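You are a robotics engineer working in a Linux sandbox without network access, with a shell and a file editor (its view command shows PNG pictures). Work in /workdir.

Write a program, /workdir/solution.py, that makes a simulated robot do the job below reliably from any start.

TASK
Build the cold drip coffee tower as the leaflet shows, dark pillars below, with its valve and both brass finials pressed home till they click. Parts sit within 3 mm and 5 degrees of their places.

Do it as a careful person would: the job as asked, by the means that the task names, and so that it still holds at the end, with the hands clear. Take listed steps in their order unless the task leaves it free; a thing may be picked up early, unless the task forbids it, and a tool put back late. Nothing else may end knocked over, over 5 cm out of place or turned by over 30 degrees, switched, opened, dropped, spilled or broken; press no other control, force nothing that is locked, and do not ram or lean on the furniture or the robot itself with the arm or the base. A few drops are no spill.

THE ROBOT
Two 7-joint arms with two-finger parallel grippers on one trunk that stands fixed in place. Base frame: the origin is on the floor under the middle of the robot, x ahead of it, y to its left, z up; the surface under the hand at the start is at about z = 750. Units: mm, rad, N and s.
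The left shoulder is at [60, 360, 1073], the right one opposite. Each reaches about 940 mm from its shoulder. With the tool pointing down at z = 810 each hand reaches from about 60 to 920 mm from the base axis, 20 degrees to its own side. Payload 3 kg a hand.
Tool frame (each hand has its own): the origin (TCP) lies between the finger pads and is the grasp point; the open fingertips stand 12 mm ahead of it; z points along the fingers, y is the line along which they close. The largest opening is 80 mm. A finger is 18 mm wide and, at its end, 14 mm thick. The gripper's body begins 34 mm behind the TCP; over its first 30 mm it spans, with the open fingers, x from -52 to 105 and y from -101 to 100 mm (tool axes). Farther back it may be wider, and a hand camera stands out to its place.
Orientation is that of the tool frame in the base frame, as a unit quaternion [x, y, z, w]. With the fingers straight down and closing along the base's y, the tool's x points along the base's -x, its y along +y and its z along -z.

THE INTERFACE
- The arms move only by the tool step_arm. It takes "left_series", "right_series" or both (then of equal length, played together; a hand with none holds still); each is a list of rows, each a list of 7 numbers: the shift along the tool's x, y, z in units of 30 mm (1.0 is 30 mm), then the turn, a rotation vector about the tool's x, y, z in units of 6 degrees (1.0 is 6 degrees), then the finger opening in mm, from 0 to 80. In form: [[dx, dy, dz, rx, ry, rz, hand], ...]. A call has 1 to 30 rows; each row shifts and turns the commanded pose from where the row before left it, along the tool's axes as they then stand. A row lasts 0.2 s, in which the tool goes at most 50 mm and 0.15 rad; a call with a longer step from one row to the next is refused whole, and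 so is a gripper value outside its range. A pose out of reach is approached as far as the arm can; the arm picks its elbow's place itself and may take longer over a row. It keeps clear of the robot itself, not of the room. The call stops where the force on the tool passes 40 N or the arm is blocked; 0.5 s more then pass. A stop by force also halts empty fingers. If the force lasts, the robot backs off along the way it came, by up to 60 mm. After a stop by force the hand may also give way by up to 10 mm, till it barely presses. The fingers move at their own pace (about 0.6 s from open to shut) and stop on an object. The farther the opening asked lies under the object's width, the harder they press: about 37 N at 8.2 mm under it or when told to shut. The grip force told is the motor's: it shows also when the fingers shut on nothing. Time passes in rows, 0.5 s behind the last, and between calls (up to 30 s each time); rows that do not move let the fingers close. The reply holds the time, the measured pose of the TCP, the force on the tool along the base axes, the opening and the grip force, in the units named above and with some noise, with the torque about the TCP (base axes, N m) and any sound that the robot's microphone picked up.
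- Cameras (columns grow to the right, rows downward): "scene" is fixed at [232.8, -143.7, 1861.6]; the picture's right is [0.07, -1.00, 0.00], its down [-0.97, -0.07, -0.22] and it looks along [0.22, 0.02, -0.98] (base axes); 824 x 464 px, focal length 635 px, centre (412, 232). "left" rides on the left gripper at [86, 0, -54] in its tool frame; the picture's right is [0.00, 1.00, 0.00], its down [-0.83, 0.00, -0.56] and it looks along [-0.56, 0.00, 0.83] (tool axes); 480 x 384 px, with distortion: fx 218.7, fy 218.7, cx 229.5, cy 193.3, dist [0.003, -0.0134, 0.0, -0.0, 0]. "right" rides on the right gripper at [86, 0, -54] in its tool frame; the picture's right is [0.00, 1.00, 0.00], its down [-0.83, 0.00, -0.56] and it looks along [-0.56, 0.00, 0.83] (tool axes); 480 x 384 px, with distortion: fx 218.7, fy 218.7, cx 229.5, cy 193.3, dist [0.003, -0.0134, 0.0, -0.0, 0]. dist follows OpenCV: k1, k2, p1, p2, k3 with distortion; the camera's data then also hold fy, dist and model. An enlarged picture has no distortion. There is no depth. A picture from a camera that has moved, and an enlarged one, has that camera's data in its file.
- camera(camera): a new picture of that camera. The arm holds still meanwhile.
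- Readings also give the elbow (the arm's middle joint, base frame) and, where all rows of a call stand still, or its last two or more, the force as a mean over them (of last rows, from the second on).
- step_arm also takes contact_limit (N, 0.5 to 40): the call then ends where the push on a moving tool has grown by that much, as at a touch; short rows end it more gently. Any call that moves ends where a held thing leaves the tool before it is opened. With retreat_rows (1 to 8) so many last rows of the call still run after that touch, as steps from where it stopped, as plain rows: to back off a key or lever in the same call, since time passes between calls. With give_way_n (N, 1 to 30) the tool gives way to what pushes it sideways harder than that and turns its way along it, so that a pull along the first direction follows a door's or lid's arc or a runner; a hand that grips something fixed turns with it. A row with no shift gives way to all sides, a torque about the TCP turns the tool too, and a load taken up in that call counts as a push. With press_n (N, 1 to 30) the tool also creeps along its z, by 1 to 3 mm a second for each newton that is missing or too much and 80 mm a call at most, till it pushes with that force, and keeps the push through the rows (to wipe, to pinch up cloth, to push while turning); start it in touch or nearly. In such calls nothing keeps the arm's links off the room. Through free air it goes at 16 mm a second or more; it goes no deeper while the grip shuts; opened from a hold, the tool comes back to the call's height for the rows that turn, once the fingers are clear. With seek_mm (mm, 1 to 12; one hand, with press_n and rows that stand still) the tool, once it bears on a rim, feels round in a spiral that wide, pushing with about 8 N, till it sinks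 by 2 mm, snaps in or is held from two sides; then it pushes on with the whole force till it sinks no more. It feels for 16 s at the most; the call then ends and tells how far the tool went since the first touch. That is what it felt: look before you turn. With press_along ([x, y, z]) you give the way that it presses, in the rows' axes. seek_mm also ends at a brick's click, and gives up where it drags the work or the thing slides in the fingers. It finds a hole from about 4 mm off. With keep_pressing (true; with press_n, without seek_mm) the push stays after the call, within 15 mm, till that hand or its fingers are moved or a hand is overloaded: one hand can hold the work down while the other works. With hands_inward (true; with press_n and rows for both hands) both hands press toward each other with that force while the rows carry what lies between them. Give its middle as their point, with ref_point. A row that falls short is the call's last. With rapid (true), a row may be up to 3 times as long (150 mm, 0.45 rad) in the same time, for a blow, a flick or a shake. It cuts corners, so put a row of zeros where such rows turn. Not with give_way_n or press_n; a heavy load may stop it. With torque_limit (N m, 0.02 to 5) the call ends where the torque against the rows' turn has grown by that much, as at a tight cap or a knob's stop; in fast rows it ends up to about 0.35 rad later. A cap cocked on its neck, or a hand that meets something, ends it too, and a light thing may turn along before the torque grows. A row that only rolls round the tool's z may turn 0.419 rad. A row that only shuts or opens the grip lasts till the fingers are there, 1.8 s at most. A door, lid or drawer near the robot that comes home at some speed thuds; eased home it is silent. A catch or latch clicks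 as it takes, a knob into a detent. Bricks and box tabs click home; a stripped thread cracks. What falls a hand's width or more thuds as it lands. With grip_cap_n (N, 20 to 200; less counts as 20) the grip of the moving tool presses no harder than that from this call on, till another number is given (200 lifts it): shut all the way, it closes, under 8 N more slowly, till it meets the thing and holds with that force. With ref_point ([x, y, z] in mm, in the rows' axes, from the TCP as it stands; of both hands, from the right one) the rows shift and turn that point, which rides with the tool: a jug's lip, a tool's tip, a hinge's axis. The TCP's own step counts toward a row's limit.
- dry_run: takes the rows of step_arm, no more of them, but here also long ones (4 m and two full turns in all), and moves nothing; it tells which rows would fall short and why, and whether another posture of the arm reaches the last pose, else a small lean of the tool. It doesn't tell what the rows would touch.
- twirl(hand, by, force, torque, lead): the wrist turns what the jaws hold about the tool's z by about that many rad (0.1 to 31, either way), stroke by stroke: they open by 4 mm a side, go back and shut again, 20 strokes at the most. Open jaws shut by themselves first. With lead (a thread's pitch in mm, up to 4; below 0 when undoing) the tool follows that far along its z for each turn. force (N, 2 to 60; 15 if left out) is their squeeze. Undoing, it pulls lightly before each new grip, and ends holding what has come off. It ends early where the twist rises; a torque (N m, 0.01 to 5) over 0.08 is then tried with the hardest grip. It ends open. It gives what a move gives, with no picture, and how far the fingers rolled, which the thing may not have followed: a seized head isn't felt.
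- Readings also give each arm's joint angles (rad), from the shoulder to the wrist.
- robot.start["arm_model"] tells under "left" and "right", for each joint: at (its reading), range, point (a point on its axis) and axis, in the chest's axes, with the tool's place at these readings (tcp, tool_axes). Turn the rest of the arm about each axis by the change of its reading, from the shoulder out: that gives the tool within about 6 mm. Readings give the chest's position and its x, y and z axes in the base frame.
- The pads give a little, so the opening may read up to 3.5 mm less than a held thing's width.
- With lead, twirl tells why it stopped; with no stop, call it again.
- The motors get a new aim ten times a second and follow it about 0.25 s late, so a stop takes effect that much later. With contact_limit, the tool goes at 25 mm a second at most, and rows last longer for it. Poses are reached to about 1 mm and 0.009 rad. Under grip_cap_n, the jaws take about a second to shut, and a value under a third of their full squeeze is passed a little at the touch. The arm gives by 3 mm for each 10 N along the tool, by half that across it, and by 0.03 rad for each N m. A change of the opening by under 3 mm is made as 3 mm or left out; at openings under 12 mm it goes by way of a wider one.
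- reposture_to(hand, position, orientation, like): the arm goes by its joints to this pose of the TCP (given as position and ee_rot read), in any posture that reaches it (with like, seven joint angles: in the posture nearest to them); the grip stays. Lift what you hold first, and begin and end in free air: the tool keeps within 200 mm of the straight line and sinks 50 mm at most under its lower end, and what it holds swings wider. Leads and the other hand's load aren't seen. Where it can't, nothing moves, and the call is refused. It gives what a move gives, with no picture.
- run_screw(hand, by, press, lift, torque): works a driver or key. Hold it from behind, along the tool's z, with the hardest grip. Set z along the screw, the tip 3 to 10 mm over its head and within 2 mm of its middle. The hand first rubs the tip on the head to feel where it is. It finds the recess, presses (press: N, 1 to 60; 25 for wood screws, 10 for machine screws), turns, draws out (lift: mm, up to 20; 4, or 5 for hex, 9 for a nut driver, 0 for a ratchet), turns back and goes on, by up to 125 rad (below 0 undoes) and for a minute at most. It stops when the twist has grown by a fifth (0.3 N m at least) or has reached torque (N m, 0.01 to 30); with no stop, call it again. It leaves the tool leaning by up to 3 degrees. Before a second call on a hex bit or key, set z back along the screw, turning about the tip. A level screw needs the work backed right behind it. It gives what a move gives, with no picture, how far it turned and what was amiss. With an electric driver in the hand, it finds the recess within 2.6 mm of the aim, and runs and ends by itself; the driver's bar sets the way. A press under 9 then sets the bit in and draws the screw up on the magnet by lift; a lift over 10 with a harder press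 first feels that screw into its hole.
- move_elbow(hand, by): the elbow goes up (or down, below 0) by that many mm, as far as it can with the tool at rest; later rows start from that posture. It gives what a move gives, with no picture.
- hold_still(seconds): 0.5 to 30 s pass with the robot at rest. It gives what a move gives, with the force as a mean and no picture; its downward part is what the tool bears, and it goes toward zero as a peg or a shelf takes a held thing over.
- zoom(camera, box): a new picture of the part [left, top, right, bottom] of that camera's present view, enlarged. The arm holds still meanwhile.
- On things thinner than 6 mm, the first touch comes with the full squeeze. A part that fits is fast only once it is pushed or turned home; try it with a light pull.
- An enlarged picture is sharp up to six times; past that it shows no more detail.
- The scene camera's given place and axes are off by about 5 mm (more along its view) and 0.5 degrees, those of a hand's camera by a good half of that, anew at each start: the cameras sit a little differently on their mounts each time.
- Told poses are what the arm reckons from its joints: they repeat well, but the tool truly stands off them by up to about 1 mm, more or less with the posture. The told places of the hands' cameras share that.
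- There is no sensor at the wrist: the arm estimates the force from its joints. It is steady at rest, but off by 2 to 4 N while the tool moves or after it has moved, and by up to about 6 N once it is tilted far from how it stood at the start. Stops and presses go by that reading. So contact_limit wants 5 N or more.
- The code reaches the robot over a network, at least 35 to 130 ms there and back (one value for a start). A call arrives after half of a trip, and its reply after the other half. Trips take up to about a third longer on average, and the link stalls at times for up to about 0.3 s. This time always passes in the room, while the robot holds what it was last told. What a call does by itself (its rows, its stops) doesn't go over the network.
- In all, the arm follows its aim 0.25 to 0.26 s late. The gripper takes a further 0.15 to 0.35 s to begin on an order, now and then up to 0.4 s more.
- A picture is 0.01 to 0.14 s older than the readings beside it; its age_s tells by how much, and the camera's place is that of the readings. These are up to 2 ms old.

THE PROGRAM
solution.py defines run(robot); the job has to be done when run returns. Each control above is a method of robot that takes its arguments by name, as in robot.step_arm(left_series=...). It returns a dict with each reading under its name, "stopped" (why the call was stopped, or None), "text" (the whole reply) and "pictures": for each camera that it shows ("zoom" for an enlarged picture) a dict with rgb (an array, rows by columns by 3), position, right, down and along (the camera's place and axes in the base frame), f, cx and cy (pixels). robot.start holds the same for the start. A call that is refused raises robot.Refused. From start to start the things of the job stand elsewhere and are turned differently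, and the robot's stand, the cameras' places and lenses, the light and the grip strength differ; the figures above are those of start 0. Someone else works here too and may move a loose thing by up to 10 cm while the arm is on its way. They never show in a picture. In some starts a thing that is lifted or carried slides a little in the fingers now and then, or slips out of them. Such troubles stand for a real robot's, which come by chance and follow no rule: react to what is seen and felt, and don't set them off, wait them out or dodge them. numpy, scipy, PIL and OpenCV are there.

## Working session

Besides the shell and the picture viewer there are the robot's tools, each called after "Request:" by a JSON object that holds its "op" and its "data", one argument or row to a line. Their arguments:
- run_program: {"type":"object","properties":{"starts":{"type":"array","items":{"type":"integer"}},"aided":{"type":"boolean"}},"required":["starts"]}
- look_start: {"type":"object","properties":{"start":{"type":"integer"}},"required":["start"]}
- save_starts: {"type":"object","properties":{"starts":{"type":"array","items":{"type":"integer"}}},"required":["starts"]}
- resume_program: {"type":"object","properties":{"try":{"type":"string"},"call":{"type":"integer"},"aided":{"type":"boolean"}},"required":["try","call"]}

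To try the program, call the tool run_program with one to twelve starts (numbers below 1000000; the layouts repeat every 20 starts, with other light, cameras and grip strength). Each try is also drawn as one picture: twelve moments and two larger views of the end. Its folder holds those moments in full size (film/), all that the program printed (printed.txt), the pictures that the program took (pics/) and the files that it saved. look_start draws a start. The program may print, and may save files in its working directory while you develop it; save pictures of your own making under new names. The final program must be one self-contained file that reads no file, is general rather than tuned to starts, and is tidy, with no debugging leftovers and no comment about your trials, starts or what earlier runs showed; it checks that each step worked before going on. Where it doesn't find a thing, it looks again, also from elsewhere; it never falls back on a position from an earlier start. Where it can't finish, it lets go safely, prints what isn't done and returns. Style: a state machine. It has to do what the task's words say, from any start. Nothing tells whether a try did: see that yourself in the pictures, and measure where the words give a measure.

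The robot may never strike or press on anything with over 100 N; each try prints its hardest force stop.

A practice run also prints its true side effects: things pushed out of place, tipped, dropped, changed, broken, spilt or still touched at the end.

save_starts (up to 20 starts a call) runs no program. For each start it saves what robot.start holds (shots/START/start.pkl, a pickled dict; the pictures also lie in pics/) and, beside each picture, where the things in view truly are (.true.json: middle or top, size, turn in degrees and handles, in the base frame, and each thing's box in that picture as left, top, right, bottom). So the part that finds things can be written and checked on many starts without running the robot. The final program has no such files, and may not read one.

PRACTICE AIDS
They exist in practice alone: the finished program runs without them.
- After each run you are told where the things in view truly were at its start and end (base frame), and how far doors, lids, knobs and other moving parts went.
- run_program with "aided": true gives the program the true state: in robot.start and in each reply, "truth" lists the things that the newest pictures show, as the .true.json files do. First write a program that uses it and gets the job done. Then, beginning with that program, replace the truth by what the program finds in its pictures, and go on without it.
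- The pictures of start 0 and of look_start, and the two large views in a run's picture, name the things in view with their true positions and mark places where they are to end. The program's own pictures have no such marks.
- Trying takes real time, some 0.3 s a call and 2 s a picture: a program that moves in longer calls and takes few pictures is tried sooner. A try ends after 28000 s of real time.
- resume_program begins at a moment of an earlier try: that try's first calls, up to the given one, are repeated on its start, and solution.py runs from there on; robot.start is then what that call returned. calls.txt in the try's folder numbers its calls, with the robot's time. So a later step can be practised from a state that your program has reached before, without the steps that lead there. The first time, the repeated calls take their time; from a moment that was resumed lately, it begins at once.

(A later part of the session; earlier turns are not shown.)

Request:
{"op": "run_program", "data": {
  "starts": [81,83,84,88,91,95,97,99,80,82,92,93]
}}

```text
start 81: the program ran to its end; ended at 798 s after 537 calls; force stops 0; side effects: none; picture: runs/038_start81/film.png
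truly, at the start (base frame, mm): drip tower foot middle [511.0, -105.0, 766.0], turned -98.0 degrees; tower deck middle [463.0, 278.0, 766.0], turned -90.0 degrees; tower deck middle [379.0, 278.0, 766.0], turned -90.0 degrees; long dark pillar middle [467.0, 162.0, 812.0], turned -90.0 degrees; long dark pillar middle [467.0, 98.0, 812.0], turned -90.0 degrees; short pale pillar middle [401.0, 162.0, 802.0], turned -90.0 degrees; short pale pillar middle [401.0, 98.0, 802.0], turned -90.0 degrees; white drip spreader middle [327.0, 102.0, 762.0], turned -90.0 degrees; glass carafe middle [432.0, -284.0, 786.0], turned -87.0 degrees; black drip catcher middle [328.0, -289.0, 762.0], turned -87.0 degrees; glass brew cylinder middle [437.0, -383.0, 782.0], turned -87.0 degrees; steel coffee filter middle [333.0, -389.0, 778.0], turned -87.0 degrees; glass water tank middle [442.0, -487.0, 785.0], turned -87.0 degrees; wooden tank cover middle [338.0, -492.0, 765.0], turned -87.0 degrees; brass finial middle [313.0, 328.0, 767.0], turned -90.0 degrees; brass finial middle [313.0, 266.0, 767.0], turned -90.0 degrees
truly, at the end (base frame, mm): drip tower foot middle [511.0, -105.0, 766.0], turned -98.0 degrees; tower deck middle [511.0, -105.0, 863.0], turned -98.0 degrees; tower deck middle [511.0, -104.0, 945.0], turned -98.0 degrees; long dark pillar middle [502.0, -166.0, 824.0], turned -90.0 degrees; long dark pillar middle [519.0, -44.0, 824.0], turned -60.0 degrees; short pale pillar middle [502.0, -166.0, 916.0], turned -89.0 degrees; short pale pillar middle [519.0, -43.0, 916.0], turned -113.0 degrees; white drip spreader middle [510.0, -105.0, 920.0], turned -138.0 degrees; glass carafe middle [511.0, -105.0, 798.0], turned -87.0 degrees; black drip catcher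 middle [510.0, -105.0, 831.0], turned -60.0 degrees; glass brew cylinder middle [510.0, -105.0, 882.0], turned -90.0 degrees; steel coffee filter middle [510.0, -105.0, 894.0], turned -85.0 degrees; glass water tank middle [512.0, -104.0, 967.0], turned -90.0 degrees; wooden tank cover middle [512.0, -104.0, 1002.0], turned -90.0 degrees; brass finial middle [502.0, -166.0, 963.0], turned -90.0 degrees; brass finial middle [519.0, -43.0, 963.0], turned -58.0 degrees
Step 6: a move was stopped (stopped in row 13 (left hand): the held thing left the tool; the commanded pose is now the measured one).
Step 6: the deck slipped out of the fingers.
Step 12: a move was stopped (stopped in row 5 (left hand): the held thing left the tool; the commanded pose is now the measured one).
Step 12: the deck slipped out of the fingers.
The tower is built.

start 83: the program ran to its end; ended at 752 s after 488 calls; force stops 0; side effects: none; picture: runs/038_start83/film.png
truly, at the start (base frame, mm): drip tower foot middle [500.0, -45.0, 766.0], turned -90.0 degrees; tower deck middle [456.0, 304.0, 766.0], turned -89.0 degrees; tower deck middle [372.0, 303.0, 766.0], turned -89.0 degrees; long dark pillar middle [461.0, 188.0, 812.0], turned -89.0 degrees; long dark pillar middle [462.0, 124.0, 812.0], turned -89.0 degrees; short pale pillar middle [395.0, 188.0, 802.0], turned -89.0 degrees; short pale pillar middle [396.0, 124.0, 802.0], turned -89.0 degrees; white drip spreader middle [322.0, 127.0, 762.0], turned -89.0 degrees; glass carafe middle [440.0, -236.0, 786.0], turned -92.0 degrees; black drip catcher middle [336.0, -232.0, 762.0], turned -92.0 degrees; glass brew cylinder middle [436.0, -336.0, 782.0], turned -92.0 degrees; steel coffee filter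 middle [332.0, -332.0, 778.0], turned -92.0 degrees; glass water tank middle [433.0, -440.0, 785.0], turned -92.0 degrees; wooden tank cover middle [329.0, -436.0, 765.0], turned -92.0 degrees; brass finial middle [305.0, 353.0, 767.0], turned -89.0 degrees; brass finial middle [306.0, 291.0, 767.0], turned -89.0 degrees
truly, at the end (base frame, mm): drip tower foot middle [500.0, -45.0, 766.0], turned -90.0 degrees; tower deck middle [500.0, -45.0, 863.0], turned -90.0 degrees; tower deck middle [499.0, -45.0, 945.0], turned -90.0 degrees; long dark pillar middle [500.0, -107.0, 824.0], turned -92.0 degrees; long dark pillar middle [500.0, 17.0, 824.0], turned -60.0 degrees; short pale pillar middle [500.0, -107.0, 916.0], turned -86.0 degrees; short pale pillar middle [500.0, 17.0, 916.0], turned -123.0 degrees; white drip spreader middle [501.0, -46.0, 920.0], turned -137.0 degrees; glass carafe middle [501.0, -45.0, 798.0], turned -95.0 degrees; black drip catcher middle [500.0, -45.0, 831.0], turned -126.0 degrees; glass brew cylinder middle [501.0, -46.0, 882.0], turned -89.0 degrees; steel coffee filter middle [501.0, -45.0, 894.0], turned -89.0 degrees; glass water tank middle [499.0, -44.0, 967.0], turned -95.0 degrees; wooden tank cover middle [500.0, -44.0, 1002.0], turned -95.0 degrees; brass finial middle [500.0, -107.0, 963.0], turned -87.0 degrees; brass finial middle [500.0, 17.0, 963.0], turned -48.0 degrees
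The tower is built.

start 84: the program ran to its end; ended at 716 s after 488 calls; force stops 0; side effects: none; picture: runs/038_start84/film.png
truly, at the start (base frame, mm): drip tower foot middle [500.0, -95.0, 766.0], turned -90.0 degrees; tower deck middle [453.0, 280.0, 766.0], turned -91.0 degrees; tower deck middle [369.0, 282.0, 766.0], turned -91.0 degrees; long dark pillar middle [455.0, 164.0, 812.0], turned -91.0 degrees; long dark pillar middle [453.0, 100.0, 812.0], turned -91.0 degrees; short pale pillar middle [389.0, 165.0, 802.0], turned -91.0 degrees; short pale pillar middle [387.0, 101.0, 802.0], turned -91.0 degrees; white drip spreader middle [313.0, 107.0, 762.0], turned -91.0 degrees; glass carafe middle [440.0, -251.0, 786.0], turned -90.0 degrees; black drip catcher middle [336.0, -251.0, 762.0], turned -90.0 degrees; glass brew cylinder middle [440.0, -351.0, 782.0], turned -90.0 degrees; steel coffee filter middle [336.0, -351.0, 778.0], turned -90.0 degrees; glass water tank middle [440.0, -455.0, 785.0], turned -90.0 degrees; wooden tank cover middle [336.0, -455.0, 765.0], turned -90.0 degrees; brass finial middle [304.0, 333.0, 767.0], turned -91.0 degrees; brass finial middle [303.0, 271.0, 767.0], turned -91.0 degrees
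truly, at the end (base frame, mm): drip tower foot middle [500.0, -95.0, 766.0], turned -90.0 degrees; tower deck middle [500.0, -96.0, 863.0], turned -90.0 degrees; tower deck middle [500.0, -95.0, 945.0], turned -90.0 degrees; long dark pillar middle [500.0, -157.0, 824.0], turned -90.0 degrees; long dark pillar middle [500.0, -33.0, 824.0], turned -64.0 degrees; short pale pillar middle [500.0, -157.0, 916.0], turned -89.0 degrees; short pale pillar middle [500.0, -33.0, 916.0], turned -64.0 degrees; white drip spreader middle [500.0, -96.0, 920.0], turned -136.0 degrees; glass carafe middle [499.0, -95.0, 798.0], turned -87.0 degrees; black drip catcher middle [500.0, -96.0, 831.0], turned -121.0 degrees; glass brew cylinder middle [501.0, -96.0, 882.0], turned -87.0 degrees; steel coffee filter middle [500.0, -96.0, 894.0], turned -94.0 degrees; glass water tank middle [501.0, -96.0, 967.0], turned -90.0 degrees; wooden tank cover middle [500.0, -95.0, 1002.0], turned -92.0 degrees; brass finial middle [500.0, -157.0, 963.0], turned -91.0 degrees; brass finial middle [500.0, -33.0, 963.0], turned -49.0 degrees
The tower is built.

start 88: the program ran to its end; ended at 730 s after 486 calls; force stops 0; side effects: none; picture: runs/038_start88/film.png
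truly, at the start (base frame, mm): drip tower foot middle [506.0, -2.0, 766.0], turned -112.0 degrees; tower deck middle [463.0, 378.0, 766.0], turned -90.0 degrees; tower deck middle [379.0, 378.0, 766.0], turned -90.0 degrees; long dark pillar middle [467.0, 262.0, 812.0], turned -90.0 degrees; long dark pillar middle [467.0, 198.0, 812.0], turned -90.0 degrees; short pale pillar middle [401.0, 262.0, 802.0], turned -90.0 degrees; short pale pillar middle [401.0, 198.0, 802.0], turned -90.0 degrees; white drip spreader middle [327.0, 202.0, 762.0], turned -90.0 degrees; glass carafe middle [434.0, -239.0, 786.0], turned -92.0 degrees; black drip catcher middle [330.0, -236.0, 762.0], turned -92.0 degrees; glass brew cylinder middle [431.0, -339.0, 782.0], turned -92.0 degrees; steel coffee filter middle [327.0, -336.0, 778.0], turned -92.0 degrees; glass water tank middle [428.0, -443.0, 785.0], turned -92.0 degrees; wooden tank cover middle [324.0, -440.0, 765.0], turned -92.0 degrees; brass finial middle [313.0, 428.0, 767.0], turned -90.0 degrees; brass finial middle [313.0, 366.0, 767.0], turned -90.0 degrees
truly, at the end (base frame, mm): drip tower foot middle [506.0, -2.0, 766.0], turned -112.0 degrees; tower deck middle [506.0, -2.0, 863.0], turned -112.0 degrees; tower deck middle [507.0, -2.0, 945.0], turned -112.0 degrees; long dark pillar middle [483.0, -59.0, 824.0], turned -88.0 degrees; long dark pillar middle [529.0, 56.0, 824.0], turned -63.0 degrees; short pale pillar middle [483.0, -59.0, 916.0], turned -93.0 degrees; short pale pillar middle [529.0, 56.0, 916.0], turned -59.0 degrees; white drip spreader middle [507.0, -2.0, 920.0], turned -135.0 degrees; glass carafe middle [506.0, -1.0, 798.0], turned -88.0 degrees; black drip catcher middle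 [506.0, -1.0, 831.0], turned -119.0 degrees; glass brew cylinder middle [507.0, -2.0, 882.0], turned -88.0 degrees; steel coffee filter middle [507.0, -2.0, 894.0], turned -90.0 degrees; glass water tank middle [507.0, -2.0, 967.0], turned -92.0 degrees; wooden tank cover middle [508.0, -2.0, 1002.0], turned -88.0 degrees; brass finial middle [483.0, -59.0, 963.0], turned -90.0 degrees; brass finial middle [529.0, 56.0, 963.0], turned -116.0 degrees
The tower is built.

start 91: the program ran to its end; ended at 896 s after 551 calls; force stops 0; side effects: none; picture: runs/038_start91/film.png
truly, at the start (base frame, mm): drip tower foot middle [506.0, 96.0, 766.0], turned -89.0 degrees; tower deck middle [463.0, 478.0, 766.0], turned -90.0 degrees; tower deck middle [379.0, 478.0, 766.0], turned -90.0 degrees; long dark pillar middle [467.0, 362.0, 812.0], turned -90.0 degrees; long dark pillar middle [467.0, 298.0, 812.0], turned -90.0 degrees; short pale pillar middle [401.0, 362.0, 802.0], turned -90.0 degrees; short pale pillar middle [401.0, 298.0, 802.0], turned -90.0 degrees; white drip spreader middle [327.0, 302.0, 762.0], turned -90.0 degrees; glass carafe middle [436.0, -85.0, 786.0], turned -90.0 degrees; black drip catcher middle [332.0, -85.0, 762.0], turned -90.0 degrees; glass brew cylinder middle [437.0, -185.0, 782.0], turned -90.0 degrees; steel coffee filter middle [333.0, -185.0, 778.0], turned -90.0 degrees; glass water tank middle [437.0, -289.0, 785.0], turned -90.0 degrees; wooden tank cover middle [333.0, -289.0, 765.0], turned -90.0 degrees; brass finial middle [313.0, 528.0, 767.0], turned -90.0 degrees; brass finial middle [313.0, 466.0, 767.0], turned -90.0 degrees
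truly, at the end (base frame, mm): drip tower foot middle [506.0, 96.0, 766.0], turned -89.0 degrees; tower deck middle [507.0, 96.0, 863.0], turned -90.0 degrees; tower deck middle [507.0, 96.0, 945.0], turned -89.0 degrees; long dark pillar middle [507.0, 34.0, 824.0], turned -89.0 degrees; long dark pillar middle [506.0, 158.0, 824.0], turned -65.0 degrees; short pale pillar middle [507.0, 33.0, 916.0], turned -91.0 degrees; short pale pillar middle [506.0, 158.0, 916.0], turned -63.0 degrees; white drip spreader middle [507.0, 95.0, 920.0], turned -135.0 degrees; glass carafe middle [506.0, 96.0, 798.0], turned -87.0 degrees; black drip catcher middle [506.0, 96.0, 831.0], turned -123.0 degrees; glass brew cylinder middle [507.0, 95.0, 882.0], turned -90.0 degrees; steel coffee filter middle [507.0, 95.0, 894.0], turned -89.0 degrees; glass water tank middle [506.0, 97.0, 967.0], turned -90.0 degrees; wooden tank cover middle [506.0, 96.0, 1002.0], turned -87.0 degrees; brass finial middle [507.0, 33.0, 963.0], turned -115.0 degrees; brass finial middle [506.0, 158.0, 963.0], turned -121.0 degrees
Step 14: the finial is not where it was.
The tower is built.

start 95: the program ran to its end; ended at 890 s after 553 calls; force stops 0; side effects: none; picture: runs/038_start95/film.png
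truly, at the start (base frame, mm): drip tower foot middle [500.0, 55.0, 766.0], turned -90.0 degrees; tower deck middle [445.0, 439.0, 766.0], turned -88.0 degrees; tower deck middle [361.0, 437.0, 766.0], turned -88.0 degrees; long dark pillar middle [453.0, 324.0, 812.0], turned -88.0 degrees; long dark pillar middle [455.0, 260.0, 812.0], turned -88.0 degrees; short pale pillar middle [387.0, 322.0, 802.0], turned -88.0 degrees; short pale pillar middle [389.0, 258.0, 802.0], turned -88.0 degrees; white drip spreader middle [315.0, 259.0, 762.0], turned -88.0 degrees; glass carafe middle [435.0, -125.0, 786.0], turned -90.0 degrees; black drip catcher middle [331.0, -126.0, 762.0], turned -90.0 degrees; glass brew cylinder middle [435.0, -225.0, 782.0], turned -90.0 degrees; steel coffee filter middle [331.0, -226.0, 778.0], turned -90.0 degrees; glass water tank middle [436.0, -329.0, 785.0], turned -90.0 degrees; wooden tank cover middle [332.0, -330.0, 765.0], turned -90.0 degrees; brass finial middle [294.0, 485.0, 767.0], turned -88.0 degrees; brass finial middle [296.0, 423.0, 767.0], turned -88.0 degrees
truly, at the end (base frame, mm): drip tower foot middle [500.0, 55.0, 766.0], turned -90.0 degrees; tower deck middle [500.0, 55.0, 863.0], turned -90.0 degrees; tower deck middle [500.0, 55.0, 945.0], turned -90.0 degrees; long dark pillar middle [500.0, -7.0, 824.0], turned -89.0 degrees; long dark pillar middle [500.0, 117.0, 824.0], turned -67.0 degrees; short pale pillar middle [500.0, -8.0, 916.0], turned -88.0 degrees; short pale pillar middle [500.0, 117.0, 916.0], turned -62.0 degrees; white drip spreader middle [500.0, 55.0, 920.0], turned -136.0 degrees; glass carafe middle [499.0, 55.0, 798.0], turned -86.0 degrees; black drip catcher middle [499.0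, 55.0, 831.0], turned -68.0 degrees; glass brew cylinder middle [500.0, 55.0, 882.0], turned -87.0 degrees; steel coffee filter middle [500.0, 55.0, 894.0], turned -84.0 degrees; glass water tank middle [500.0, 56.0, 967.0], turned -90.0 degrees; wooden tank cover middle [499.0, 56.0, 1002.0], turned -92.0 degrees; brass finial middle [500.0, -8.0, 963.0], turned -91.0 degrees; brass finial middle [500.0, 117.0, 963.0], turned -22.0 degrees
Step 3: a move was stopped (stopped in row 4 (right hand): the held thing left the tool; the commanded pose is now the measured one).
Step 3: the drip catcher slipped out of the fingers.
Step 13: a move was stopped (stopped in row 5 (left hand): the held thing left the tool; the commanded pose is now the measured one).
Step 13: the finial slipped out of the fingers.
The tower is built.

start 97: the program ran to its end; ended at 789 s after 493 calls; force stops 0; side effects: none; picture: runs/038_start97/film.png
truly, at the start (base frame, mm): drip tower foot middle [508.0, 49.0, 766.0], turned -108.0 degrees; tower deck middle [463.0, 428.0, 766.0], turned -90.0 degrees; tower deck middle [379.0, 428.0, 766.0], turned -90.0 degrees; long dark pillar middle [467.0, 312.0, 812.0], turned -90.0 degrees; long dark pillar middle [467.0, 248.0, 812.0], turned -90.0 degrees; short pale pillar middle [401.0, 312.0, 802.0], turned -90.0 degrees; short pale pillar middle [401.0, 248.0, 802.0], turned -90.0 degrees; white drip spreader middle [327.0, 252.0, 762.0], turned -90.0 degrees; glass carafe middle [432.0, -142.0, 786.0], turned -91.0 degrees; black drip catcher middle [328.0, -139.0, 762.0], turned -91.0 degrees; glass brew cylinder middle [429.0, -242.0, 782.0], turned -91.0 degrees; steel coffee filter middle [325.0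, -239.0, 778.0], turned -91.0 degrees; glass water tank middle [426.0, -346.0, 785.0], turned -91.0 degrees; wooden tank cover middle [322.0, -343.0, 765.0], turned -91.0 degrees; brass finial middle [313.0, 478.0, 767.0], turned -90.0 degrees; brass finial middle [313.0, 416.0, 767.0], turned -90.0 degrees
truly, at the end (base frame, mm): drip tower foot middle [508.0, 49.0, 766.0], turned -108.0 degrees; tower deck middle [508.0, 49.0, 863.0], turned -108.0 degrees; tower deck middle [507.0, 50.0, 945.0], turned -108.0 degrees; long dark pillar middle [489.0, -10.0, 824.0], turned -91.0 degrees; long dark pillar middle [527.0, 108.0, 824.0], turned -121.0 degrees; short pale pillar middle [489.0, -9.0, 916.0], turned -91.0 degrees; short pale pillar middle [527.0, 109.0, 916.0], turned -116.0 degrees; white drip spreader middle [509.0, 49.0, 920.0], turned -137.0 degrees; glass carafe middle [507.0, 49.0, 798.0], turned -88.0 degrees; black drip catcher middle [507.0, 49.0, 831.0], turned -122.0 degrees; glass brew cylinder middle [509.0, 49.0, 882.0], turned -94.0 degrees; steel coffee filter middle [509.0, 49.0, 894.0], turned -92.0 degrees; glass water tank middle [507.0, 50.0, 967.0], turned -94.0 degrees; wooden tank cover middle [506.0, 50.0, 1002.0], turned -88.0 degrees; brass finial middle [489.0, -9.0, 963.0], turned -89.0 degrees; brass finial middle [527.0, 109.0, 963.0], turned -115.0 degrees
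The tower is built.

start 99: the program ran to its end; ended at 764 s after 488 calls; force stops 0; side effects: none; picture: runs/038_start99/film.png
truly, at the start (base frame, mm): drip tower foot middle [496.0, -99.0, 766.0], turned -86.0 degrees; tower deck middle [463.0, 278.0, 766.0], turned -90.0 degrees; tower deck middle [379.0, 278.0, 766.0], turned -90.0 degrees; long dark pillar middle [467.0, 162.0, 812.0], turned -90.0 degrees; long dark pillar middle [467.0, 98.0, 812.0], turned -90.0 degrees; short pale pillar middle [401.0, 162.0, 802.0], turned -90.0 degrees; short pale pillar middle [401.0, 98.0, 802.0], turned -90.0 degrees; white drip spreader middle [327.0, 102.0, 762.0], turned -90.0 degrees; glass carafe middle [444.0, -263.0, 786.0], turned -89.0 degrees; black drip catcher middle [340.0, -264.0, 762.0], turned -89.0 degrees; glass brew cylinder middle [445.0, -362.0, 782.0], turned -89.0 degrees; steel coffee filter middle [341.0, -364.0, 778.0], turned -89.0 degrees; glass water tank middle [446.0, -466.0, 785.0], turned -89.0 degrees; wooden tank cover middle [342.0, -468.0, 765.0], turned -89.0 degrees; brass finial middle [313.0, 328.0, 767.0], turned -90.0 degrees; brass finial middle [313.0, 266.0, 767.0], turned -90.0 degrees
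truly, at the end (base frame, mm): drip tower foot middle [496.0, -99.0, 766.0], turned -86.0 degrees; tower deck middle [496.0, -100.0, 863.0], turned -86.0 degrees; tower deck middle [496.0, -99.0, 945.0], turned -86.0 degrees; long dark pillar middle [501.0, -161.0, 824.0], turned -93.0 degrees; long dark pillar middle [491.0, -37.0, 824.0], turned -123.0 degrees; short pale pillar middle [501.0, -161.0, 916.0], turned -93.0 degrees; short pale pillar middle [492.0, -38.0, 916.0], turned -114.0 degrees; white drip spreader middle [498.0, -100.0, 920.0], turned -138.0 degrees; glass carafe middle [497.0, -99.0, 798.0], turned -86.0 degrees; black drip catcher middle [497.0, -99.0, 831.0], turned -122.0 degrees; glass brew cylinder middle [497.0, -100.0, 882.0], turned -90.0 degrees; steel coffee filter middle [497.0, -100.0, 894.0], turned -87.0 degrees; glass water tank middle [496.0, -99.0, 967.0], turned -89.0 degrees; wooden tank cover middle [497.0, -100.0, 1002.0], turned -87.0 degrees; brass finial middle [501.0, -161.0, 963.0], turned -90.0 degrees; brass finial middle [492.0, -38.0, 963.0], turned -63.0 degrees
The tower is built.

start 80: the program ran to its end; ended at 801 s after 519 calls; force stops 0; side effects: none; picture: runs/038_start80/film.png
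truly, at the start (base frame, mm): drip tower foot middle [611.0, -44.0, 766.0], turned -96.0 degrees; tower deck middle [561.0, 345.0, 766.0], turned -91.0 degrees; tower deck middle [477.0, 346.0, 766.0], turned -91.0 degrees; long dark pillar middle [563.0, 228.0, 812.0], turned -91.0 degrees; long dark pillar middle [562.0, 165.0, 812.0], turned -91.0 degrees; short pale pillar middle [497.0, 230.0, 802.0], turned -91.0 degrees; short pale pillar middle [496.0, 166.0, 802.0], turned -91.0 degrees; white drip spreader middle [422.0, 171.0, 762.0], turned -91.0 degrees; glass carafe middle [539.0, -288.0, 786.0], turned -92.0 degrees; black drip catcher middle [435.0, -284.0, 762.0], turned -92.0 degrees; glass brew cylinder middle [535.0, -388.0, 782.0], turned -92.0 degrees; steel coffee filter middle [431.0, -384.0, 778.0], turned -92.0 degrees; glass water tank middle [531.0, -492.0, 785.0], turned -92.0 degrees; wooden tank cover middle [427.0, -488.0, 765.0], turned -92.0 degrees; brass finial middle [412.0, 397.0, 767.0], turned -91.0 degrees; brass finial middle [411.0, 335.0, 767.0], turned -91.0 degrees
truly, at the end (base frame, mm): drip tower foot middle [611.0, -45.0, 766.0], turned -96.0 degrees; tower deck middle [611.0, -45.0, 863.0], turned -96.0 degrees; tower deck middle [612.0, -45.0, 945.0], turned -96.0 degrees; long dark pillar middle [605.0, -107.0, 824.0], turned -88.0 degrees; long dark pillar middle [617.0, 17.0, 824.0], turned -63.0 degrees; short pale pillar middle [605.0, -107.0, 916.0], turned -90.0 degrees; short pale pillar middle [617.0, 17.0, 916.0], turned -62.0 degrees; white drip spreader middle [611.0, -45.0, 920.0], turned -135.0 degrees; glass carafe middle [611.0, -45.0, 798.0], turned -89.0 degrees; black drip catcher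 middle [610.0, -46.0, 831.0], turned -119.0 degrees; glass brew cylinder middle [612.0, -45.0, 882.0], turned -93.0 degrees; steel coffee filter middle [611.0, -45.0, 894.0], turned -90.0 degrees; glass water tank middle [612.0, -45.0, 967.0], turned -93.0 degrees; wooden tank cover middle [611.0, -46.0, 1002.0], turned -95.0 degrees; brass finial middle [605.0, -107.0, 963.0], turned -93.0 degrees; brass finial middle [617.0, 17.0, 963.0], turned -61.0 degrees
Step 12: a move was stopped (stopped in row 4 (left hand): the held thing left the tool; the commanded pose is now the measured one).
Step 12: the deck slipped out of the fingers.
The tower is built.

start 82: the program ran to its end; ended at 753 s after 508 calls; force stops 0; side effects: none; picture: runs/038_start82/film.png
truly, at the start (base frame, mm): drip tower foot middle [649.0, -49.0, 766.0], turned 2.0 degrees; tower deck middle [599.0, 406.0, 766.0], turned -89.0 degrees; tower deck middle [515.0, 404.0, 766.0], turned -89.0 degrees; long dark pillar middle [606.0, 290.0, 812.0], turned -89.0 degrees; long dark pillar middle [607.0, 226.0, 812.0], turned -89.0 degrees; short pale pillar middle [540.0, 288.0, 802.0], turned -89.0 degrees; short pale pillar middle [541.0, 224.0, 802.0], turned -89.0 degrees; white drip spreader middle [467.0, 227.0, 762.0], turned -89.0 degrees; glass carafe middle [590.0, -199.0, 786.0], turned -88.0 degrees; black drip catcher middle [486.0, -202.0, 762.0], turned -88.0 degrees; glass brew cylinder middle [593.0, -299.0, 782.0], turned -88.0 degrees; steel coffee filter middle [489.0, -302.0, 778.0], turned -88.0 degrees; glass water tank middle [595.0, -403.0, 785.0], turned -88.0 degrees; wooden tank cover middle [491.0, -406.0, 765.0], turned -88.0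 degrees; brass finial middle [448.0, 452.0, 767.0], turned -89.0 degrees; brass finial middle [449.0, 390.0, 767.0], turned -89.0 degrees
truly, at the end (base frame, mm): drip tower foot middle [649.0, -49.0, 766.0], turned 2.0 degrees; tower deck middle [649.0, -49.0, 863.0], turned -178.0 degrees; tower deck middle [649.0, -49.0, 945.0], turned -178.0 degrees; long dark pillar middle [587.0, -51.0, 824.0], turned -89.0 degrees; long dark pillar middle [711.0, -47.0, 824.0], turned -63.0 degrees; short pale pillar middle [586.0, -51.0, 916.0], turned -89.0 degrees; short pale pillar middle [711.0, -47.0, 916.0], turned -61.0 degrees; white drip spreader middle [647.0, -48.0, 920.0], turned -131.0 degrees; glass carafe middle [649.0, -49.0, 798.0], turned -91.0 degrees; black drip catcher middle [648.0, -49.0, 831.0], turned -61.0 degrees; glass brew cylinder middle [648.0, -48.0, 882.0], turned -92.0 degrees; steel coffee filter middle [648.0, -48.0, 894.0], turned -90.0 degrees; glass water tank middle [648.0, -49.0, 967.0], turned -88.0 degrees; wooden tank cover middle [648.0, -49.0, 1002.0], turned -91.0 degrees; brass finial middle [586.0, -51.0, 963.0], turned -89.0 degrees; brass finial middle [711.0, -47.0, 963.0], turned -69.0 degrees
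Step 12: a move was stopped (stopped in row 4 (left hand): the held thing left the tool; the commanded pose is now the measured one).
Step 12: the deck slipped out of the fingers.
The tower is built.

start 92: the program ran to its end; ended at 959 s after 564 calls; force stops 0; side effects: none; picture: runs/038_start92/film.png
truly, at the start (base frame, mm): drip tower foot middle [711.0, -49.0, 766.0], turned -104.0 degrees; tower deck middle [644.0, 325.0, 766.0], turned -87.0 degrees; tower deck middle [560.0, 320.0, 766.0], turned -87.0 degrees; long dark pillar middle [654.0, 209.0, 812.0], turned -87.0 degrees; long dark pillar middle [658.0, 145.0, 812.0], turned -87.0 degrees; short pale pillar middle [588.0, 205.0, 802.0], turned -87.0 degrees; short pale pillar middle [592.0, 142.0, 802.0], turned -87.0 degrees; white drip spreader middle [518.0, 141.0, 762.0], turned -87.0 degrees; glass carafe middle [635.0, -235.0, 786.0], turned -91.0 degrees; black drip catcher middle [531.0, -233.0, 762.0], turned -91.0 degrees; glass brew cylinder middle [634.0, -335.0, 782.0], turned -91.0 degrees; steel coffee filter middle [530.0, -333.0, 778.0], turned -91.0 degrees; glass water tank middle [632.0, -439.0, 785.0], turned -91.0 degrees; wooden tank cover middle [528.0, -437.0, 765.0], turned -91.0 degrees; brass finial middle [491.0, 366.0, 767.0], turned -87.0 degrees; brass finial middle [495.0, 304.0, 767.0], turned -87.0 degrees
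truly, at the end (base frame, mm): drip tower foot middle [711.0, -49.0, 766.0], turned -104.0 degrees; tower deck middle [711.0, -49.0, 863.0], turned -104.0 degrees; tower deck middle [712.0, -50.0, 945.0], turned -103.0 degrees; long dark pillar middle [697.0, -110.0, 824.0], turned -63.0 degrees; long dark pillar middle [726.0, 11.0, 824.0], turned -57.0 degrees; short pale pillar middle [697.0, -110.0, 916.0], turned -83.0 degrees; short pale pillar middle [726.0, 11.0, 916.0], turned -56.0 degrees; white drip spreader middle [711.0, -48.0, 920.0], turned -131.0 degrees; glass carafe middle [711.0, -49.0, 798.0], turned -88.0 degrees; black drip catcher middle [710.0, -49.0, 831.0], turned -117.0 degrees; glass brew cylinder middle [712.0, -49.0, 882.0], turned -94.0 degrees; steel coffee filter middle [711.0, -48.0, 894.0], turned -97.0 degrees; glass water tank middle [712.0, -50.0, 967.0], turned -91.0 degrees; wooden tank cover middle [712.0, -49.0, 1002.0], turned -91.0 degrees; brass finial middle [697.0, -110.0, 963.0], turned -83.0 degrees; brass finial middle [726.0, 11.0, 963.0], turned -68.0 degrees
Step 5: a move was stopped (stopped in row 4 (left hand): the held thing left the tool; the commanded pose is now the measured one).
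Step 5: the dark pillar slipped out of the fingers.
Step 17: the tank cover is not where it was.
The tower is built.

start 93: the program ran to its end; ended at 748 s after 490 calls; force stops 0; side effects: none; picture: runs/038_start93/film.png
truly, at the start (base frame, mm): drip tower foot middle [550.0, 5.0, 766.0], turned -90.0 degrees; tower deck middle [506.0, 341.0, 766.0], turned -94.0 degrees; tower deck middle [422.0, 346.0, 766.0], turned -94.0 degrees; long dark pillar middle [503.0, 225.0, 812.0], turned -94.0 degrees; long dark pillar middle [499.0, 161.0, 812.0], turned -94.0 degrees; short pale pillar middle [437.0, 229.0, 802.0], turned -94.0 degrees; short pale pillar middle [433.0, 165.0, 802.0], turned -94.0 degrees; white drip spreader middle [359.0, 174.0, 762.0], turned -94.0 degrees; glass carafe middle [497.0, -200.0, 786.0], turned -90.0 degrees; black drip catcher middle [393.0, -200.0, 762.0], turned -90.0 degrees; glass brew cylinder middle [497.0, -300.0, 782.0], turned -90.0 degrees; steel coffee filter middle [393.0, -300.0, 778.0], turned -90.0 degrees; glass water tank middle [497.0, -404.0, 785.0], turned -90.0 degrees; wooden tank cover middle [393.0, -404.0, 765.0], turned -90.0 degrees; brass finial middle [359.0, 400.0, 767.0], turned -94.0 degrees; brass finial middle [355.0, 338.0, 767.0], turned -94.0 degrees
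truly, at the end (base frame, mm): drip tower foot middle [550.0, 5.0, 766.0], turned -90.0 degrees; tower deck middle [550.0, 4.0, 863.0], turned -90.0 degrees; tower deck middle [550.0, 6.0, 945.0], turned -90.0 degrees; long dark pillar middle [550.0, -57.0, 824.0], turned -90.0 degrees; long dark pillar middle [550.0, 67.0, 824.0], turned -123.0 degrees; short pale pillar middle [550.0, -57.0, 916.0], turned -93.0 degrees; short pale pillar middle [550.0, 67.0, 916.0], turned -123.0 degrees; white drip spreader middle [549.0, 5.0, 920.0], turned -138.0 degrees; glass carafe middle [550.0, 5.0, 798.0], turned -90.0 degrees; black drip catcher middle [550.0, 5.0, 831.0], turned -120.0 degrees; glass brew cylinder middle [550.0, 4.0, 882.0], turned -87.0 degrees; steel coffee filter middle [550.0, 5.0, 894.0], turned -86.0 degrees; glass water tank middle [550.0, 6.0, 967.0], turned -90.0 degrees; wooden tank cover middle [550.0, 6.0, 1002.0], turned -87.0 degrees; brass finial middle [550.0, -57.0, 963.0], turned -90.0 degrees; brass finial middle [550.0, 67.0, 963.0], turned -123.0 degrees
The tower is built.
```

```bash
cd /workdir && ls && cat build.sh && wc -l p_*.py && python sm.py runs/038_* | head -150
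```

```text
bak
bak034
build.sh
dv.py
e1.py
e2.py
ed.py
hook_crowd.py
hook_drop.py
hook_drop2.py
hookcfg.json
lp.py
m0.pkl
m0b.pkl
m10.pkl
mont.py
old_job.py
p_arm.py
p_dev.py
p_geo.py
p_job.py
p_kit.py
p_steps.py
p_vis.py
pics
resume.txt
runs
shots
sm.py
solution.py
start0
t1.py
t10.py
t11.py
t12.py
t13.py
t14.py
t15.py
t16.py
t17.py
t18.py
t19.py
t2.py
t20.py
t21.py
t3.py
t4.py
t5.py
t6.py
t7.py
t8.py
t9.py
tab.py
v
xlib.py
#!/bin/sh
# ./build.sh [dev]
cd /workdir
if [ "$1" = dev ]; then cat p_geo.py p_kit.py p_steps.py p_vis.py p_arm.py p_job.py p_dev.py > solution.py
else cat p_geo.py p_kit.py p_steps.py p_vis.py p_arm.py p_job.py | grep -v '#DEV' > solution.py; fi
python -c "import solution"
  207 p_arm.py
   60 p_dev.py
  265 p_geo.py
  727 p_job.py
   51 p_kit.py
   98 p_steps.py
  265 p_vis.py
 1673 total
runs/038_start80 snaps 3 | worst: hover 0.73(filter) both 0.73(filter) low 0.83(spreader) held 0.73(spreader) board 0.82(tank) check 0.77(spreader) guide 0.77(filter)
     catcher [93] touch [-0.17 0.27 1.5 ]
     deck [174] held 0.94 [0.14 1.27 6.59] [0.31 0.22 0.07] 53.10
     deck [331] TEXT stopped in row 4 (left hand): the held thing left the tool; the commanded pose is now the measured one [[477.1, 299.
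     deck [333] SETBACK the deck slipped out of the fingers
runs/038_start81 snaps 3 | worst: hover 0.77(filter) both 0.84(filter) low 0.81(filter) held 0.81(spreader) board 0.80(cost) check 0.81(spreader) guide 0.83(filter)
     deck [171] TEXT stopped in row 13 (left hand): the held thing left the tool; the commanded pose is now the measured one [[492.5, -47
     deck [173] SETBACK the deck slipped out of the fingers
     [187] cost 10.02 lean 10 yaw -14/-8
     [239] filter right lean 15 yaw -0/-0
     pale [305] held 0.94 [0.4 0.01 7.77] [0.03 0.31 0. ] 19.20
     deck [355] TEXT stopped in row 5 (left hand): the held thing left the tool; the commanded pose is now the measured one [[380.1, 230.
     deck [357] SETBACK the deck slipped out of the fingers
     [397] finial left lean 15 yaw -30/-0
     [427] finial left lean 20 yaw 0/-0
     [512] cover right lean 10 yaw 0/-0
runs/038_start82 snaps 3 | worst: hover 0.76(filter) both 0.72(valve) low 0.75(spreader) held 0.73(carafe) board 0.72(cylinder) check 0.79(spreader) guide 0.76(spreader)
     deck [172] held 0.87 [-0.61 -0.1 5.36] [ 0.3 -0.25 -1.3 ] 53.30
     deck [327] TEXT stopped in row 4 (left hand): the held thing left the tool; the commanded pose is now the measured one [[515.0, 356.
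     deck [329] SETBACK the deck slipped out of the fingers
     valve [480] check 0.96 [ 0.29 0.04 -0.08] 1.87
runs/038_start83 snaps 3 | worst: hover 0.77(filter) both 0.80(filter) low 0.80(spreader) held 0.83(spreader) board 0.85(valve) check 0.79(spreader) guide 0.49(deck)
     [86] catcher right lean 10 yaw 30/0
     [213] filter right lean 15 yaw 0/-0
     [346] finial left lean 20 yaw -45/0
     [374] finial left lean 20 yaw 0/0
     [429] valve left lean 10 yaw -0/0
     valve [460] check 0.97 [-0.71 0.62 -0.1 ] 1.64
     [463] cover right lean 15 yaw -0/0
runs/038_start84 snaps 3 | worst: hover 0.76(filter) both 0.83(spreader) low 0.79(spreader) held 0.79(spreader) board 0.84(catcher) check 0.83(spreader) guide 0.73(9.96)
     [87] catcher right lean 10 yaw 30/-0
     [214] filter right lean 15 yaw -0/0
     [346] cost 9.15 lean 20 yaw -45/0
     [376] 9.96 [ lean 25 yaw 0/0
     [463] cover right lean 10 yaw -0/0
runs/038_start88 snaps 3 | worst: hover 0.77(filter) both 0.80(spreader) low 0.79(spreader) held 0.81(spreader) board 0.80(cylinder) check 0.81(spreader) guide 0.80(spreader)
     [86] catcher right lean 10 yaw 30/-0
     [213] filter right lean 15 yaw 0/-0
     [346] cost 9.91 lean 25 yaw 30/0
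     [374] finial left lean 20 yaw 0/0
     [432] valve left lean 15 yaw -0/-0
     [461] cover right lean 15 yaw -0/-0
runs/038_start91 snaps 3 | worst: hover 0.74(filter) both 0.49(finial) low 0.81(carafe) held 0.78(carafe) board 0.81(tank) check 0.75(spreader) guide 0.75(filter)
     [391] finial left lean 15 yaw 30/-0
     [421] finial left lean 10 yaw 0/0
     finial [427] SETBACK the finial is not where it was
     [439] finial left lean 10 yaw 30/0
     [497] valve left lean 15 yaw -0/-0
     [526] cover right lean 15 yaw -0/-0
runs/038_start92 snaps 3 | worst: hover 0.76(filter) both 0.44(cover) low 0.82(spreader) held 0.83(spreader) board 0.83(cylinder) check 0.79(spreader) guide 0.82(filter)
     dark [141] TEXT stopped in row 4 (left hand): the held thing left the tool; the commanded pose is now the measured one [[655.8, 209.
     dark [143] SETBACK the dark pillar slipped out of the fingers
     [156] cost 10.62 lean 115 yaw 161/-0
     [175] 1.78 [555.69 lean 52 yaw 180/-0
     pale [336] held 0.97 [ 0.14 -0.85 7.06] [ 0.73 -0.15 -0. ] 19.20
     [435] finial left lean 10 yaw 0/0
     [489] valve left lean 10 yaw 0/0
     cover [527] SETBACK the tank cover is not where it was
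runs/038_start93 snaps 3 | worst: hover 0.77(filter) both 0.83(spreader) low 0.81(spreader) held 0.80(spreader) board 0.84(tank) check 0.78(spreader) guide 0.85(spreader)
     [348] finial left lean 10 yaw 30/-0
     [376] finial left lean 10 yaw 0/0
     [434] valve left lean 10 yaw -0/0
runs/038_start95 snaps 3 | worst: hover 0.78(filter) both 0.84(cost) low 0.83(spreader) held 0.81(spreader) board 0.80(dark) check 0.80(spreader) guide 0.83(spreader)
     catcher [94] TEXT stopped in row 4 (right hand): the held thing left the tool; the commanded pose is now the measured one [[330.8, -124
     catcher [96] SETBACK the drip catcher slipped out of the fingers
     [370] cost 10.24 lean 25 yaw 45/0
     cost [380] TEXT stopped in row 5 (left hand): the held thing left the tool; the commanded pose is now the measured one [[296.2, 424.
     cost [382] SETBACK the finial slipped out of the fingers
     [396] cost 7.37 lean 85 yaw 30/-60
     [412] cost 0.52 lean 58 yaw -150/0
     [441] finial left lean 20 yaw 0/-0
     [497] valve left lean 20 yaw -0/-0
     [528] cover right lean 15 yaw -0/-0
runs/038_start97 snaps 3 | worst: hover 0.72(filter) both 0.79(filter) low 0.80(carafe) held 0.80(carafe) board 0.81(dark) check 0.74(spreader) guide 0.81(filter)
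     [347] finial left lean 20 yaw 30/0
     [379] finial left lean 15 yaw 0/-0
     [437] valve left lean 15 yaw -0/0
     [468] cover right lean 20 yaw -0/0
runs/038_start99 snaps 3 | worst: hover 0.74(filter) both 0.84(spreader) low 0.80(spreader) held 0.80(spreader) board 0.85(catcher) check 0.80(spreader) guide 0.82(filter)
     [85] catcher right lean 10 yaw 30/-0
     [212] filter right lean 15 yaw 0/0
     [346] finial left lean 15 yaw -30/0
     [376] finial left lean 20 yaw 0/0
     [463] cover right lean 10 yaw -0/-0
```

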